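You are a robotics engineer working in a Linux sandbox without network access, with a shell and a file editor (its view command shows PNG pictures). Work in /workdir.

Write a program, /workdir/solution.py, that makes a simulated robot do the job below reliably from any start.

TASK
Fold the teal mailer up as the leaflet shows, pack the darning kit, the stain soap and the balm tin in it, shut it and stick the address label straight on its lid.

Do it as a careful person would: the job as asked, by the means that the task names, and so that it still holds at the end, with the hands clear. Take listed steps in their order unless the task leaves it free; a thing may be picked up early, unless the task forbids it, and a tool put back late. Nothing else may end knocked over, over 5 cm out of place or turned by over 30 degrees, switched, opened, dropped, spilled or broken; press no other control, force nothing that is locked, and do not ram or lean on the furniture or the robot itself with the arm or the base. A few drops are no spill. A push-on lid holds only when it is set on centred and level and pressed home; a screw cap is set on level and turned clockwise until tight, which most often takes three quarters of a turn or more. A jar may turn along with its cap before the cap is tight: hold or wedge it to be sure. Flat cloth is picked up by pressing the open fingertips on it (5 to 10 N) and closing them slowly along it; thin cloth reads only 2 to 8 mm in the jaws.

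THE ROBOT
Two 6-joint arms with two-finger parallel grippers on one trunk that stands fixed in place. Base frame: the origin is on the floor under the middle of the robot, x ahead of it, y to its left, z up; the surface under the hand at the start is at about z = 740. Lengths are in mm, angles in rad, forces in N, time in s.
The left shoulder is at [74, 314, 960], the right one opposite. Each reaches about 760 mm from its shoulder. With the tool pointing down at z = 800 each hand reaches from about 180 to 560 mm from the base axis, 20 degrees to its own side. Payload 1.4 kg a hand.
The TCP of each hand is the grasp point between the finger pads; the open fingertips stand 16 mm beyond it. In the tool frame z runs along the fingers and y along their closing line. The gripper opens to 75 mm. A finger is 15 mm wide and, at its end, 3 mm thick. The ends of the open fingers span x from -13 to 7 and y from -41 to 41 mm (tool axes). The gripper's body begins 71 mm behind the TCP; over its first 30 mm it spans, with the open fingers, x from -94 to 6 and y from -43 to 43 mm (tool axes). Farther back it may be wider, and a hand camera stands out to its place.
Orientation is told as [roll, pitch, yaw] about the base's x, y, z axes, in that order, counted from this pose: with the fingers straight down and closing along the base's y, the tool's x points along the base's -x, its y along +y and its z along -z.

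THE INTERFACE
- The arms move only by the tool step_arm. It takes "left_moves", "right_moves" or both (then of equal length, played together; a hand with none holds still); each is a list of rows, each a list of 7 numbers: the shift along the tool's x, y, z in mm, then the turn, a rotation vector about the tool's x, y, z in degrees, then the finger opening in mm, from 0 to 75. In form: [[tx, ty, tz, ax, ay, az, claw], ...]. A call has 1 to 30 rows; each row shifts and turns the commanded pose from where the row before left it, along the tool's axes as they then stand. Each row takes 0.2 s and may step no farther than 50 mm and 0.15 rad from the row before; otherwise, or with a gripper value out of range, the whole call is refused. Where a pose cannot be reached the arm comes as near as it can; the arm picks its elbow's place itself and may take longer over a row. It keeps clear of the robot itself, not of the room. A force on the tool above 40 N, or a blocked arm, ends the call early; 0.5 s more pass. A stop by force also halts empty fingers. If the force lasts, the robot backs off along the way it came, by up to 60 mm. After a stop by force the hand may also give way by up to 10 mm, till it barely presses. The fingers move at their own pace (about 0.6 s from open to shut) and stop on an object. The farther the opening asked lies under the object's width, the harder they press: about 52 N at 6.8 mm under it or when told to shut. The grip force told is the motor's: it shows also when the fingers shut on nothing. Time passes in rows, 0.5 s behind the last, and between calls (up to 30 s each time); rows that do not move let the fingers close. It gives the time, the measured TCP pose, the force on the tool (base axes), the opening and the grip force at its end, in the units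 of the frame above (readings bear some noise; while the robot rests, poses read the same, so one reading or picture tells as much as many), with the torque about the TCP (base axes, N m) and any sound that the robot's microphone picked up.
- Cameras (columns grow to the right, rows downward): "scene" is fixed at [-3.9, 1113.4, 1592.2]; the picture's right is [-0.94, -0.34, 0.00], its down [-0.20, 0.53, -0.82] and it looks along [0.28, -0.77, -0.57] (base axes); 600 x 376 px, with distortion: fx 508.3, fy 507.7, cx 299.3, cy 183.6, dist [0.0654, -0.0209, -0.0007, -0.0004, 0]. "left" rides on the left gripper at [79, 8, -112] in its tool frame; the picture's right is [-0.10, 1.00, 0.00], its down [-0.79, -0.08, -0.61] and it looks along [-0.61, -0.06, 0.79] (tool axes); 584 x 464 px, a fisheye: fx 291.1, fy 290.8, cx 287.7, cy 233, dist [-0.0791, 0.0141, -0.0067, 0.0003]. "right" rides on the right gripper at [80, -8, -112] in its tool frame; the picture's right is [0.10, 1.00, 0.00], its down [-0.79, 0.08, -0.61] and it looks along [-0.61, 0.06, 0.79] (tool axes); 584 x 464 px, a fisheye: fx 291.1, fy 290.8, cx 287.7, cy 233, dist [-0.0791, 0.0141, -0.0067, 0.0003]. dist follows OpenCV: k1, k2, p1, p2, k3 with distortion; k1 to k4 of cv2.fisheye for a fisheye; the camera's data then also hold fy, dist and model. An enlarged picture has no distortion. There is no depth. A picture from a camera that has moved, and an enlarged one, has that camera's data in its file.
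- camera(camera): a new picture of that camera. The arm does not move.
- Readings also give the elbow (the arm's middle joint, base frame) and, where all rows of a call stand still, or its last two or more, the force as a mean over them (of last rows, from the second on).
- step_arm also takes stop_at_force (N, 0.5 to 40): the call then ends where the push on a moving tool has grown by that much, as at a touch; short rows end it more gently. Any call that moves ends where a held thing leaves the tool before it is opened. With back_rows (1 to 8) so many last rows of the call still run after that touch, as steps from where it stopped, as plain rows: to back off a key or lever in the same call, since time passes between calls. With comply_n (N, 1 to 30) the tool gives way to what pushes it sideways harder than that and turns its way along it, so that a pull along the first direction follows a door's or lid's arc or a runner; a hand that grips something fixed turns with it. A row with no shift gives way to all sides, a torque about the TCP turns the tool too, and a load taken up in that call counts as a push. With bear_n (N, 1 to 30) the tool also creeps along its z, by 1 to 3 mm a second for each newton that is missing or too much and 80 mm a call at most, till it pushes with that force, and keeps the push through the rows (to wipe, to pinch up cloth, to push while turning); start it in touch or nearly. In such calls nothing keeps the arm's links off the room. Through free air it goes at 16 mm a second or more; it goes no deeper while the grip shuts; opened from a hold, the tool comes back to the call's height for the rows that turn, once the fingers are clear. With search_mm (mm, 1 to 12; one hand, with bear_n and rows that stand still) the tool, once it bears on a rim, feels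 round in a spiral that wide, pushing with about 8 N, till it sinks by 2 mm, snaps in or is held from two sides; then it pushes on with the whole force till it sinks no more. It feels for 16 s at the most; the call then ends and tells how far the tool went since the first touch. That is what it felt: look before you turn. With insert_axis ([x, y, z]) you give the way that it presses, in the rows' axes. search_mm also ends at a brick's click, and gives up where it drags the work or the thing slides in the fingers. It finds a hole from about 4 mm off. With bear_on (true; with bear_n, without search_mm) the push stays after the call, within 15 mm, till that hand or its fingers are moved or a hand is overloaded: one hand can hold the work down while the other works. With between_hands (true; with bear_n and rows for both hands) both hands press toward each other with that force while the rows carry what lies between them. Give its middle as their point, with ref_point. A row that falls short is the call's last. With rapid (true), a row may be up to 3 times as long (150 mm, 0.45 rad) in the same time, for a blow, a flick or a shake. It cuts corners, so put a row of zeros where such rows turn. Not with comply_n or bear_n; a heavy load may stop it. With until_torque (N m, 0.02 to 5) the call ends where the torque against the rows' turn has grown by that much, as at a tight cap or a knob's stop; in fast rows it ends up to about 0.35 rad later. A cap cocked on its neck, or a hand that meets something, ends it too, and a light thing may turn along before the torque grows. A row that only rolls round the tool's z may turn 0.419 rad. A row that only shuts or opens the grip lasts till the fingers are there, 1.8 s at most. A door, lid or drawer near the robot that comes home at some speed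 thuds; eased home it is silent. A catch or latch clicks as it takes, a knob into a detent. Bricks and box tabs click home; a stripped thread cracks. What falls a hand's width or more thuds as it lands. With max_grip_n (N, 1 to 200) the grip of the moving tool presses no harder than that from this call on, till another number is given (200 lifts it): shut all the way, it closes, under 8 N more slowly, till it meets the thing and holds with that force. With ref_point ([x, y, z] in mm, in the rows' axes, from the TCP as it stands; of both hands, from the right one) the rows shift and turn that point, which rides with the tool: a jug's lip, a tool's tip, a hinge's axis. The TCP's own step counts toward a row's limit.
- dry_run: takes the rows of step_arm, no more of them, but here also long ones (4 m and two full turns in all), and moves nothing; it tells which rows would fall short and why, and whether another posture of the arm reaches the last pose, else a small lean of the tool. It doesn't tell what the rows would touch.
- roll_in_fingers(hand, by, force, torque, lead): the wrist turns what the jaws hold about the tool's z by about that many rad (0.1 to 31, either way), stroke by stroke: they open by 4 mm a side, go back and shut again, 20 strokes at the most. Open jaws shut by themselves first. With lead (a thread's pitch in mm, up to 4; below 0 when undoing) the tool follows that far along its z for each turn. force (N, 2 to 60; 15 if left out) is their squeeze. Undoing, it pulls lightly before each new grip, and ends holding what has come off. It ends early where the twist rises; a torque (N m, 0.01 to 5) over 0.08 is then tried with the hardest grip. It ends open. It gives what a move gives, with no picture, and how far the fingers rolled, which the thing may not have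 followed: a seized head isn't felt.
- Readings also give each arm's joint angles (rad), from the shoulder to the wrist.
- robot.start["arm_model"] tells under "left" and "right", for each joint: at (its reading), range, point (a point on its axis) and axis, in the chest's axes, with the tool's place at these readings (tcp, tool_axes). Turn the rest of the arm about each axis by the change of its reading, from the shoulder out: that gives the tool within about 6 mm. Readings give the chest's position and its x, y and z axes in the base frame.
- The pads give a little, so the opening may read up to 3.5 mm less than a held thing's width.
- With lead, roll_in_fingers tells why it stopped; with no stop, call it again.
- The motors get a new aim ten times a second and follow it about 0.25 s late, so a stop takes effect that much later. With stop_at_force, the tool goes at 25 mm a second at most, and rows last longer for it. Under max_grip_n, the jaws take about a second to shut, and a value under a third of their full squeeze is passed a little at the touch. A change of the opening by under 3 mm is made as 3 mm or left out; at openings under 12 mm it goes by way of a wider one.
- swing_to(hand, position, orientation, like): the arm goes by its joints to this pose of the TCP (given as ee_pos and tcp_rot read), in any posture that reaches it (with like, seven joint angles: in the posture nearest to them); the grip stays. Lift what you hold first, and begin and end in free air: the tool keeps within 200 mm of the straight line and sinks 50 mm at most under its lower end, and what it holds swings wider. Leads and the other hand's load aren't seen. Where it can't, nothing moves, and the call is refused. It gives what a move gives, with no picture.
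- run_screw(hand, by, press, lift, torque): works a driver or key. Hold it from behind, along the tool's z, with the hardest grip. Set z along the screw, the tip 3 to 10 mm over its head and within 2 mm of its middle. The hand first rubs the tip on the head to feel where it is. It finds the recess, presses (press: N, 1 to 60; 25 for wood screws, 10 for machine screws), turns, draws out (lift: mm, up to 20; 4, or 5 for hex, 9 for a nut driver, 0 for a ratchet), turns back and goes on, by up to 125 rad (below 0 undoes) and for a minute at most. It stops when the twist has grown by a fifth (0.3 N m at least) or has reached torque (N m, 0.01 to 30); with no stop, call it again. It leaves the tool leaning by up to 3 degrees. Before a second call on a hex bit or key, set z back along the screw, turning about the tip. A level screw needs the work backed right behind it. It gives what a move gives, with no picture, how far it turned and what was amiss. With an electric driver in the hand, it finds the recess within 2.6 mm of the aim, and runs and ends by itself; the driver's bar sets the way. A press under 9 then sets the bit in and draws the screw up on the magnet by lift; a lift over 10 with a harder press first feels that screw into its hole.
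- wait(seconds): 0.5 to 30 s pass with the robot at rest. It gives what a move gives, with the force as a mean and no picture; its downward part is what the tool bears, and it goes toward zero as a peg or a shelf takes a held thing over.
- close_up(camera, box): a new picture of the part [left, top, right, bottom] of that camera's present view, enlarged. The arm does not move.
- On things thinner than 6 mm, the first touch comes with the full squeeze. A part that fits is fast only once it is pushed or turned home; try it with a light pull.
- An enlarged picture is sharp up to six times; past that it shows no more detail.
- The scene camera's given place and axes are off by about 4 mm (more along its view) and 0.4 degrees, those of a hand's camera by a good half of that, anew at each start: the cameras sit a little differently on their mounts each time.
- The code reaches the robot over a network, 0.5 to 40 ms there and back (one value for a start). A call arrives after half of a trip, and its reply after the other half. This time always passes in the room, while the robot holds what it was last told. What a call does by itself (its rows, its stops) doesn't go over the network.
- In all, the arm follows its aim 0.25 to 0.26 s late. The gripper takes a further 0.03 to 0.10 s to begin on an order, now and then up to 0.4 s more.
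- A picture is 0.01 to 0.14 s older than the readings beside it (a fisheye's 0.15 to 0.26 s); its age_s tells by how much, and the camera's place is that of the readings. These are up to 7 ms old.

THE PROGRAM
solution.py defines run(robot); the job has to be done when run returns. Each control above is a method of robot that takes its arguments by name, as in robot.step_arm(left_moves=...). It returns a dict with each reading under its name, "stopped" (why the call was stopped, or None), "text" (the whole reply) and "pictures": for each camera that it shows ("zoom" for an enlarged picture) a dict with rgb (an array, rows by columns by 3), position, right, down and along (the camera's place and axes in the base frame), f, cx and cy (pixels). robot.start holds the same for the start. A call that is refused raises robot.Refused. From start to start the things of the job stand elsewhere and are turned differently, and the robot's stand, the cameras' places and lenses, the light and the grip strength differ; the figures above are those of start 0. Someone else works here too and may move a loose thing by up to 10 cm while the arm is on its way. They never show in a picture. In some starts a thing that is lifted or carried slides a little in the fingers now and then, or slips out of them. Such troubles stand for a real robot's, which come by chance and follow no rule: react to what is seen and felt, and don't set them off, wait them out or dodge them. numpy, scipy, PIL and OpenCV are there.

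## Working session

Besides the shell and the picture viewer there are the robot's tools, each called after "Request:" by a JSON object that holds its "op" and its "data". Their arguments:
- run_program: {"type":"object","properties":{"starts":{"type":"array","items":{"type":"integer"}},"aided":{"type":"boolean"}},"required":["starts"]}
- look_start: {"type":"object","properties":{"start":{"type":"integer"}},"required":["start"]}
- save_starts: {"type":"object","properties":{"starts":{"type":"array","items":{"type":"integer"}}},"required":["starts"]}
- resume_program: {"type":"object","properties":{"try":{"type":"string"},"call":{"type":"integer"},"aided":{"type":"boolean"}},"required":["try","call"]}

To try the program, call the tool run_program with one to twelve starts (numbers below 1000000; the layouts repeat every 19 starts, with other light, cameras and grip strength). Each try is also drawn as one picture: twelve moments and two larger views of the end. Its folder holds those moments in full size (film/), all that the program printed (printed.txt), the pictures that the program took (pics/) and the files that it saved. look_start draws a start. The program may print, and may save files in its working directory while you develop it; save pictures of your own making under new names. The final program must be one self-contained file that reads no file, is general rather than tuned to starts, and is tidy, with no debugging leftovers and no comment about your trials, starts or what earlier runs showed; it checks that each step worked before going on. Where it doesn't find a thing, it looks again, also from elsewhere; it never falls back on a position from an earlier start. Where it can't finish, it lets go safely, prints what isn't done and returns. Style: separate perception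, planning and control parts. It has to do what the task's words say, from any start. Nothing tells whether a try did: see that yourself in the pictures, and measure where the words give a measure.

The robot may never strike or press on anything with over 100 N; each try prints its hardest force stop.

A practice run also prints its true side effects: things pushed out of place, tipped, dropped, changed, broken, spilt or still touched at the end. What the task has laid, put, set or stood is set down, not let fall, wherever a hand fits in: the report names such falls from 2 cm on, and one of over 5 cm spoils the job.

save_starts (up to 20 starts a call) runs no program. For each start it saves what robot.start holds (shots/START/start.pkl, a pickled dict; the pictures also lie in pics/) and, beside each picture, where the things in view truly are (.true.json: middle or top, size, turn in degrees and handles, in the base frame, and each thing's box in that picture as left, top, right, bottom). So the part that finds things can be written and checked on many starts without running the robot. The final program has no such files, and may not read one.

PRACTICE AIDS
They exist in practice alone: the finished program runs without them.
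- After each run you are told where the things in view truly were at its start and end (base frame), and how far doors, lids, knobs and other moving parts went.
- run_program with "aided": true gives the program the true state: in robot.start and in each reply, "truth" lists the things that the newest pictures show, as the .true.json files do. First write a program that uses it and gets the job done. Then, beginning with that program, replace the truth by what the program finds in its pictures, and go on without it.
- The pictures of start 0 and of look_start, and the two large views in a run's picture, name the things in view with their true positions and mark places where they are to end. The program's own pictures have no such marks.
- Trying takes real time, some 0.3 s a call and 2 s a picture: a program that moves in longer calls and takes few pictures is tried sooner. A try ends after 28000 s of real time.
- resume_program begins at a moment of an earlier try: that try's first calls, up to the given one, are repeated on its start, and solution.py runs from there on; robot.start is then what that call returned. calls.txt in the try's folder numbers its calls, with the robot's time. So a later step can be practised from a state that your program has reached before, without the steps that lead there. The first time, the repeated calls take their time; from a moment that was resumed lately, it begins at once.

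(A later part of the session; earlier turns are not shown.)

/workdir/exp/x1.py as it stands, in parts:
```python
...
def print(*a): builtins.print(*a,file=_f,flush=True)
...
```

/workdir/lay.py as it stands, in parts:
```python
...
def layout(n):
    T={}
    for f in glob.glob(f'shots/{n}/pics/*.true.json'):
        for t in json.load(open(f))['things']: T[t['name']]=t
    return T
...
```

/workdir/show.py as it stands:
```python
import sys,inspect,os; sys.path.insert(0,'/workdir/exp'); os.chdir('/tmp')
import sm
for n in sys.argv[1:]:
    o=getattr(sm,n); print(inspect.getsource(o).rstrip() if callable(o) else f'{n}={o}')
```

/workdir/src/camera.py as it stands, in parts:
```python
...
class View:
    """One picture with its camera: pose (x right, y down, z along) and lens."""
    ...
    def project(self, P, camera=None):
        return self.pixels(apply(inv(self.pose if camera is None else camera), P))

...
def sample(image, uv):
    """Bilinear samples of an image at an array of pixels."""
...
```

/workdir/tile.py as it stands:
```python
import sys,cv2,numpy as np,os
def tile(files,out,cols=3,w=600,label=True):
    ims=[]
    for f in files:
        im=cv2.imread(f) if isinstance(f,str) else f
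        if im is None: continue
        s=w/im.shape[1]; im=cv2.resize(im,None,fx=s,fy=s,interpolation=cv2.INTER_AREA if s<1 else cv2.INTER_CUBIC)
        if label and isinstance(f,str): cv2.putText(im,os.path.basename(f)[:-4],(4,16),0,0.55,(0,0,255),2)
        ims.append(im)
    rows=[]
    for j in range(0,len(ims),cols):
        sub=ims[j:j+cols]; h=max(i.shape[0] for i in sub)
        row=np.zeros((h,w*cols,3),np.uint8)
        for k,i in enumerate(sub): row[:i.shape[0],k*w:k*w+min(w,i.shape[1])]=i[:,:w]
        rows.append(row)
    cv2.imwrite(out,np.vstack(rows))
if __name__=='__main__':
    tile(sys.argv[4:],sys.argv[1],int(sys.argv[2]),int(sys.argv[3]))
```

View /workdir/v/a.png

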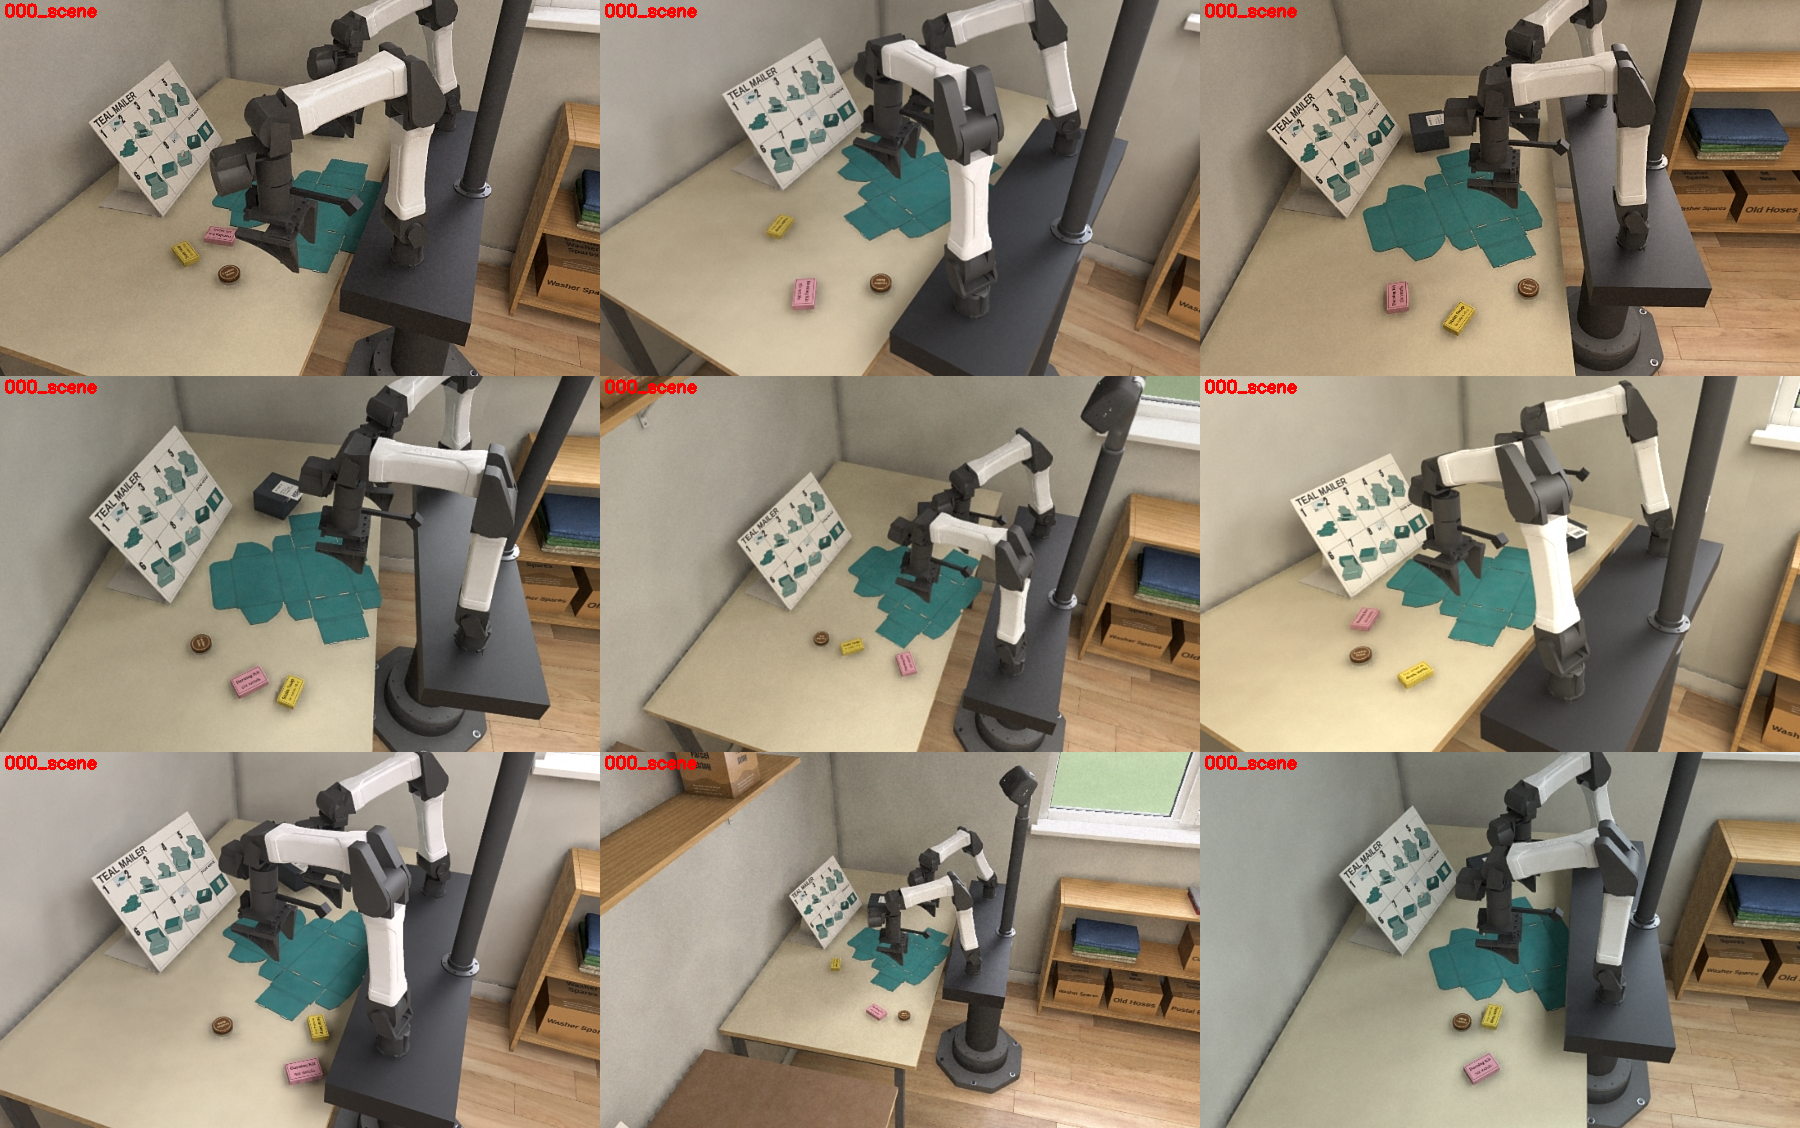

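```bash
cd /workdir && python3 tile.py v/b.png 5 360 $(ls runs/007_start9/pics/*.png | grep -v 000_ | awk 'NR%3==0' | head -15); python3 lay.py; python3 show.py look mark sounds zoom; python3 -c "
import pickle,numpy as np
np.set_printoptions(precision=1,suppress=True,linewidth=200)
st=pickle.load(open('shots/4/start.pkl','rb')); print(st['arm_model']['left']); print(st['text'][:1500])
for n in range(19):
    st=pickle.load(open(f'shots/{n}/start.pkl','rb')); print(n,st['left_ee_pos'],st['right_ee_pos'],st['chest position'])
"
```

```text
def look(x,P=(0,0,40),r=260):
    """scene close-up round a point of the mailer"""
    from camera import View
    st=pickle.load(open('/workdir/shots/%d/start.pkl'%x.n,'rb')); v=View(st['pictures']['scene'])
    c=apply(x.M(),P); u=v.project(c); s=r*v.f[0]/np.linalg.norm(c-v.pose[:3,3])
    x.pic('scene',[max(u[0]-s,0),max(u[1]-s*.8,0),min(u[0]+s,v.width),min(u[1]+s*.8,v.height)])
def mark(x,name): print('== %s t=%.1f'%(name,x.reply['time_s']),tstr(x.truth))
def sounds(x): return [l for l in x.reply['text'].split('\n') if 'sound' in l or 'click' in l]
def zoom(x,P,r=120):
    st=pickle.load(open('/workdir/shots/%d/start.pkl'%x.n,'rb')); v=View(st['pictures']['scene'])
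    u=v.project(np.array(P,float)); s=r*v.f[0]/np.linalg.norm(P-v.pose[:3,3])
    x.pic('scene',[max(u[0]-s,0),min(max(u[1]-s*.8,0),v.height-40),min(u[0]+s,v.width),min(u[1]+s*.8,v.height)])
{'at': [0.00698, 0.14172, 0.0, 1.58371, 1.41459, 1.57795, 0.00576], 'range': [[-2.58309, 3.01942], [-1.53589, 2.05949], [0.0, 0.0], [0.03491, 3.05433], [-1.53589, 1.53589], [0.03491, 3.10669], [-2.05949, 2.05949]], 'point': [[60.0, 300.0, -40.9], [80.0, 299.8, 0.0], [80.0, 299.8, 0.0], [117.3, 299.6, 261.4], [368.6, 297.8, 282.9], [408.2, 297.6, 209.0], [368.8, 298.1, 173.6]], 'axis': [[0.0, 0.0, -1.0], [0.007, 1.0, 0.0], [0.0, 0.0, 0.0], [0.007, 1.0, 0.0], [0.007, 1.0, 0.0], [1.0, -0.007, 0.0015], [-0.0015, -0.0072, 1.0]], 'slides': [False, False, False, False, False, False, False], 'tcp': [325.0, 299.1, 42.5], 'tool_axes': [[-1.0, 0.0012, -0.0015], [0.0011, 1.0, 0.0072], [0.0015, 0.0072, -1.0]]}
time_s: 0.0
left_ee_pos: [325.0, 299.0, 1002.4]
left_tcp_rot: [0.007, -0.002, -0.002]
left_wrist_force: [-0.2, -0.5, -0.2]
left_moment: [-0.03, -0.01, -0.01]
left_gripper_width: 75.1
left_grasp_force: 0.0
left_joint angles: [0.007, 0.141, 0.0, 1.583, 1.415, 1.578, 0.005]
left_elbow: [117.0, 300.0, 1221.0]
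right_ee_pos: [273.1, -9.5, 954.4]
right_tcp_rot: [-0.004, -0.002, 0.004]
right_wrist_force: [0.3, 0.5, -0.1]
right_moment: [-0.01, 0.02, -0.02]
right_gripper_width: 75.1
right_grasp_force: 0.0
right_joint angles: [0.848, 0.456, 0.0, 1.365, 1.323, 1.574, 0.845]
right_elbow: [150.2, -197.8, 1197.0]
chest position: [-0.1, -0.0, 960.0]
chest axes: [[1.0, 0.0, 0.0], [0.0, 1.0, 0.0], [0.0, 0.0, 1.0]]
0 [215.3, 509.8, 1000.9] [268.1, -53.2, 955.0] [0.0, 0.0, 960.0]
1 [312.6, 240.5, 1018.4] [272.3, -0.3, 984.6] [-0.1, 0.0, 960.0]
2 [297.1, 151.3, 1015.7] [319.9, -93.4, 955.3] [0.2, 0.0, 960.0]
3 [316.8, 235.2, 1014.2] [263.9, -66.4, 1011.8] [-0.1, -0.0, 959.9]
4 [325.0, 299.0, 1002.4] [273.1, -9.5, 954.4] [-0.1, -0.0, 960.0]
5 [346.0, 189.1, 955.3] [263.4, -68.1, 997.5] [-0.1, 0.1, 960.2]
6 [375.0, 308.8, 955.1] [293.3, -409.9, 952.5] [-0.1, 0.0, 960.0]
7 [316.8, 236.4, 1021.8] [265.3, -57.8, 955.2] [-0.3, 0.0, 959.9]
8 [322.9, 222.8, 1000.7] [267.2, -56.8, 955.3] [-0.0, -0.0, 960.2]
9 [297.5, 254.2, 977.0] [291.2, -414.0, 985.9] [0.1, -0.1, 959.9]
10 [334.8, 212.1, 954.3] [316.7, -102.2, 955.5] [0.1, 0.1, 960.1]
11 [334.7, 210.9, 954.8] [311.6, -118.7, 976.5] [-0.2, 0.0, 959.9]
12 [253.9, 478.1, 954.9] [270.1, -449.0, 978.6] [0.1, -0.1, 960.1]
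13 [327.7, 220.1, 989.9] [266.5, -60.6, 954.9] [-0.1, 0.1, 960.0]
14 [354.6, 173.3, 954.9] [309.4, -124.1, 955.4] [0.1, 0.1, 960.0]
15 [306.2, 549.4, 955.9] [276.2, -442.8, 981.2] [-0.0, 0.1, 960.0]
16 [321.3, 437.2, 988.6] [271.6, 25.8, 954.3] [0.1, 0.2, 960.0]
17 [294.1, 263.1, 955.1] [271.4, -19.4, 955.6] [-0.0, 0.0, 959.8]
18 [288.2, 265.7, 977.3] [266.0, -61.6, 978.3] [0.1, -0.1, 960.1]
```

View /workdir/v/b.png

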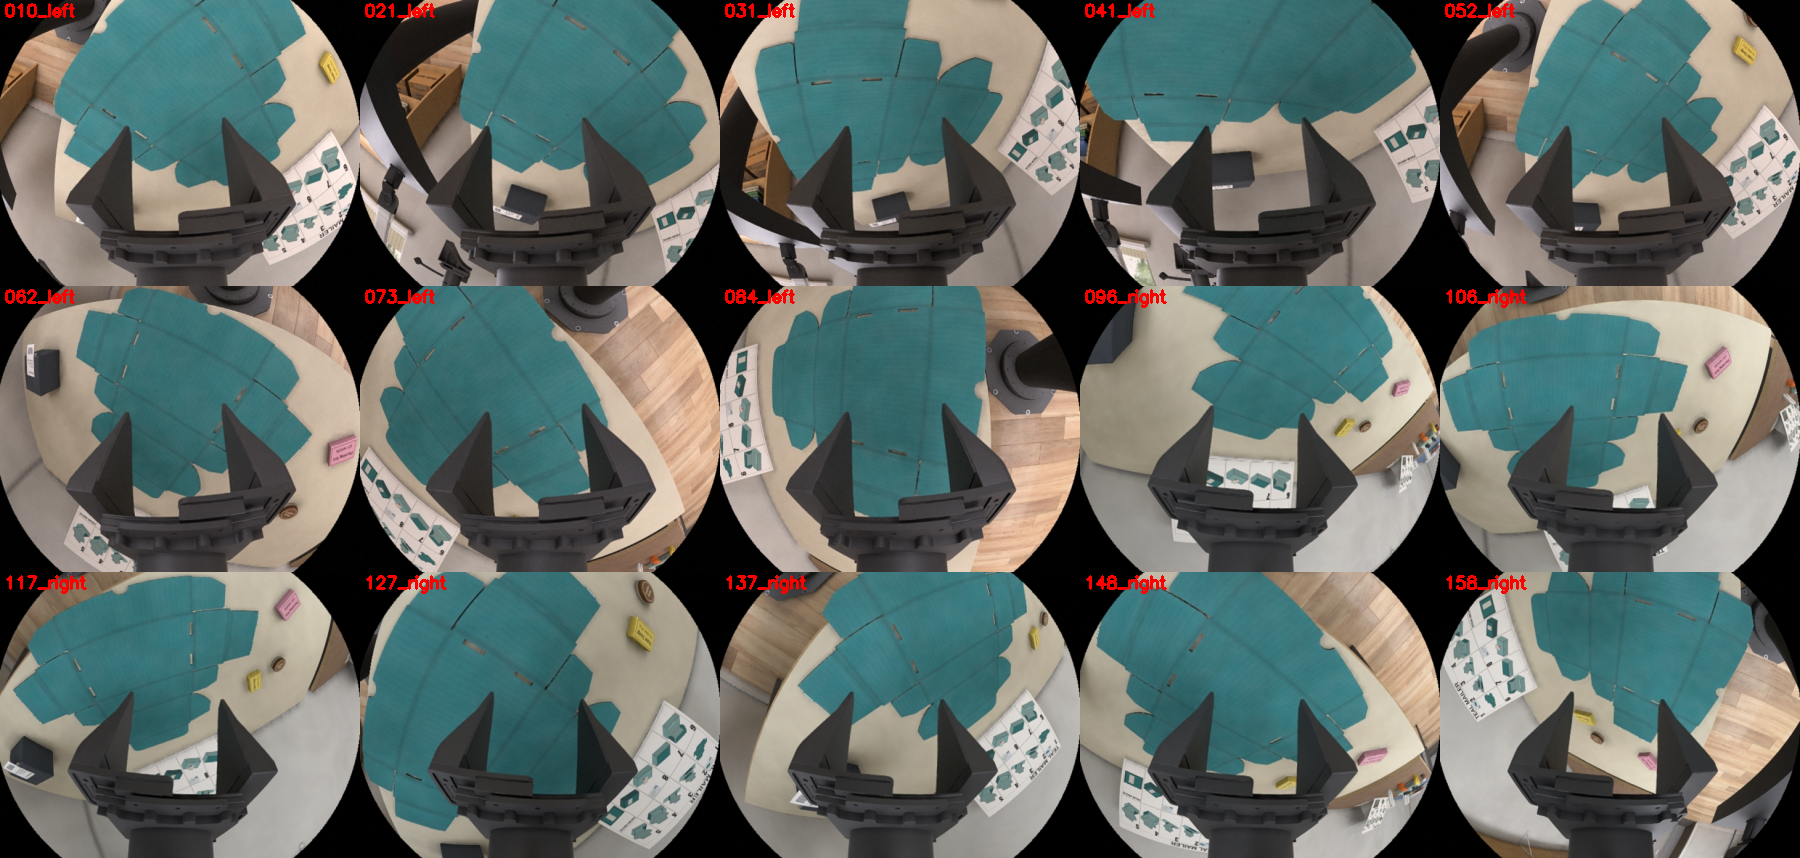

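View /workdir/v/a.png

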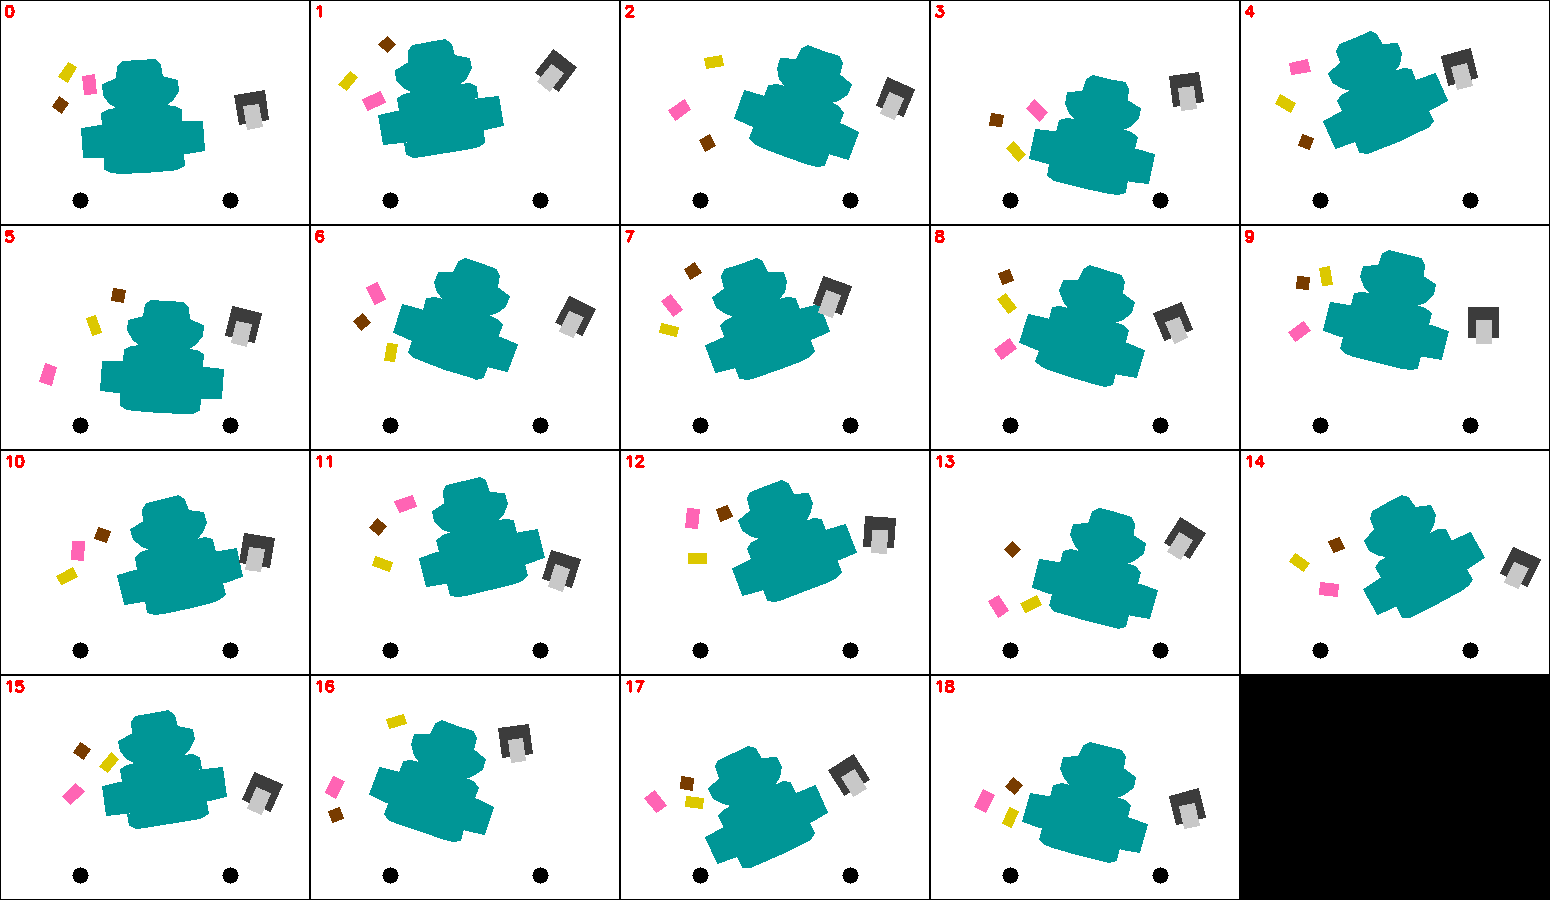

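```bash
cd /workdir && cat > t.py <<'E'
import sys,pickle,numpy as np
sys.path.insert(0,'src')
from camera import *
from lay import layout
np.set_printoptions(precision=2,suppress=True,linewidth=200)
for n in range(19):
    st=pickle.load(open(f'shots/{n}/start.pkl','rb')); T=layout(n); v=View(st['pictures']['scene']); f=v.rgb.astype(np.float32)
    def col(P): return np.median(sample(f,v.project(np.array(P,float))),0)
    g=np.array([(a,b,0) for a in np.linspace(-12,12,5) for b in np.linspace(-12,12,5)])
    tab=col([(x,y,740) for x in range(450,750,20) for y in range(300,650,20)])
    s='%2d tab %s'%(n,tab.astype(int))
    for k in('darning kit','stain soap','balm tin'):
        c=col(g+T[k]['centre']+(0,0,9))/tab; s+=' | %5.2f %5.2f %4.2f'%(np.log(c[0]/c[1]),np.log(c[2]/c[1]),c.mean())
    m=f[((f[...,1]+f[...,2])/2>1.6*f[...,0]+10)]; s+=' teal %s'%np.median(m,0).astype(int)
    if 'address label' in T: s+=' lab %s %s'%(T['address label']['centre'],T['address label']['yaw']+90)
    print(s,T['teal mailer']['centre'],T['teal mailer']['yaw']+90)
E
python3 t.py; grep -h -m2 heard runs/06[29]_start9/log.txt | head -3; sed -n 1,12p runs/082_start9/calls.txt | cut -c1-200
```

```text
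 0 tab [166 149 122] |  0.28  0.24 0.89 |  0.06 -0.63 0.79 |  0.24 -0.31 0.47 teal [50 97 94] lab [393.0, -392.0, 815.0] 9.0 [302.0, 48.0, 741.0] 3.0
 1 tab [197 178 147] |  0.27  0.23 0.95 |  0.05 -0.61 0.89 |  0.20 -0.15 0.50 teal [ 59 114 111] lab [549.0, -341.0, 815.0] -38.0 [378.0, 95.0, 741.0] 9.0
 2 tab [186 171 145] |  0.26  0.23 0.97 |  0.06 -0.59 0.73 |  0.22 -0.20 0.54 teal [ 54 106 105] lab [436.0, -468.0, 815.0] -22.0 [359.0, -86.0, 741.0] -20.0
 3 tab [173 165 142] |  0.26  0.23 0.56 |  0.03 -0.64 0.85 | -0.05  0.11 0.26 teal [ 51 106 107] lab [465.0, -410.0, 815.0] 8.0 [234.0, -29.0, 741.0] -12.0
 4 tab [182 159 127] |  0.25  0.22 0.86 |  0.06 -0.63 0.86 |  0.21 -0.23 0.54 teal [ 52 100  93] lab [555.0, -268.0, 815.0] 15.0 [416.0, 38.0, 741.0] 23.0
 5 tab [123 113  93] | -0.02  0.19 0.40 | -0.09  0.19 0.40 |  0.25 -0.31 0.43 teal [32 68 66] lab [425.0, -346.0, 815.0] -14.0 [240.0, -27.0, 741.0] -4.0
 6 tab [218 204 171] |  0.30  0.21 0.81 |  0.06 -0.63 0.85 |  0.21 -0.22 0.54 teal [ 64 125 121] lab [462.0, -426.0, 815.0] -27.0 [407.0, 39.0, 741.0] -19.0
 7 tab [183 170 144] |  0.29  0.22 0.88 |  0.06 -0.71 0.90 |  0.25 -0.22 0.43 teal [ 52 103 101] lab [544.0, -217.0, 815.0] -20.0 [406.0, 30.0, 741.0] 20.0
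 8 tab [200 185 152] |  0.29  0.24 0.88 |  0.05 -0.72 0.73 |  0.19 -0.19 0.50 teal [ 55 108 104] lab [439.0, -367.0, 815.0] 22.0 [375.0, 11.0, 741.0] -17.0
 9 tab [191 189 171] |  0.25  0.21 0.96 |  0.05 -0.55 0.77 |  0.25 -0.27 0.47 teal [ 54 113 119] lab [432.0, -355.0, 815.0] 0.0 [436.0, 37.0, 741.0] -14.0
10 tab [179 168 143] | -0.00  0.07 0.19 | -0.05  0.12 0.82 |  0.27 -0.28 0.46 teal [ 51 103 102] lab [422.0, -401.0, 815.0] -10.0 [355.0, -101.0, 741.0] 13.0
11 tab [226 207 165] |  0.23  0.20 0.82 |  0.03 -0.58 0.86 |  0.20 -0.17 0.53 teal [ 68 131 122] lab [348.0, -375.0, 815.0] -18.0 [428.0, -69.0, 741.0] 14.0
12 tab [203 196 166] |  0.29  0.22 0.87 |  0.05 -0.66 0.85 |  0.29 -0.30 0.43 teal [ 60 124 123] lab [493.0, -417.0, 815.0] -3.0 [419.0, -77.0, 741.0] 21.0
13 tab [196 181 157] |  0.27  0.22 0.82 |  0.06 -0.70 0.73 |  0.25 -0.25 0.48 teal [ 58 115 116] lab [476.0, -380.0, 815.0] -32.0 [304.0, -39.0, 741.0] -15.0
14 tab [234 218 186] |  0.21  0.21 0.97 |  0.04 -0.62 0.82 |  0.26 -0.26 0.44 teal [ 68 131 131] lab [358.0, -486.0, 815.0] -25.0 [366.0, -116.0, 741.0] 28.0
15 tab [184 174 153] |  0.24  0.19 0.97 |  0.07 -0.75 0.76 |  0.20 -0.25 0.49 teal [ 56 112 115] lab [356.0, -415.0, 815.0] -23.0 [394.0, -38.0, 741.0] 9.0
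16 tab [186 171 144] |  0.27  0.22 1.01 |  0.04 -0.59 0.75 |  0.21 -0.23 0.59 teal [ 59 114 112] lab [558.0, -208.0, 815.0] 8.0 [356.0, 133.0, 741.0] -19.0
17 tab [176 171 147] |  0.29  0.23 0.93 |  0.06 -0.69 0.87 |  0.26 -0.26 0.47 teal [46 98 98] lab [428.0, -316.0, 815.0] 32.0 [261.0, 33.0, 741.0] 25.0
18 tab [141 137 116] |  0.27  0.24 1.01 |  0.06 -0.77 0.80 |  0.33 -0.30 0.40 teal [35 76 74] lab [296.0, -418.0, 815.0] 14.0 [269.0, 0.0, 741.0] -15.0
    ['heard: click, click']
down w9.4 g8.2 ro,rt,ri [90.2, 80.2, 100.1] ['heard: click, click']
1 3.0 s step_arm
2 4.3 s step_arm
3 5.6 s step_arm
4 6.5 s step_arm
5 10.3 s step_arm
6 11.4 s step_arm
7 11.4 s close_up
8 13.3 s step_arm
9 14.2 s step_arm
10 15.2 s step_arm
11 16.3 s step_arm
12 17.4 s step_arm
```

```bash
cd /workdir && python3 -c "
import cv2,numpy as np
a=cv2.imread('runs/007_start9/pics/062_left.png'); b=cv2.imread('runs/007_start9/pics/117_right.png')
c=cv2.imread('shots/4/pics/000_right.png'); d=cv2.imread('shots/10/pics/000_right.png');e=cv2.imread('shots/15/pics/000_right.png');f=cv2.imread('shots/0/pics/000_left.png')
cv2.imwrite('v/a.png',np.vstack([np.hstack([a,b,c]),np.hstack([d,e,f])]))"
```

```text
(no output)
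```

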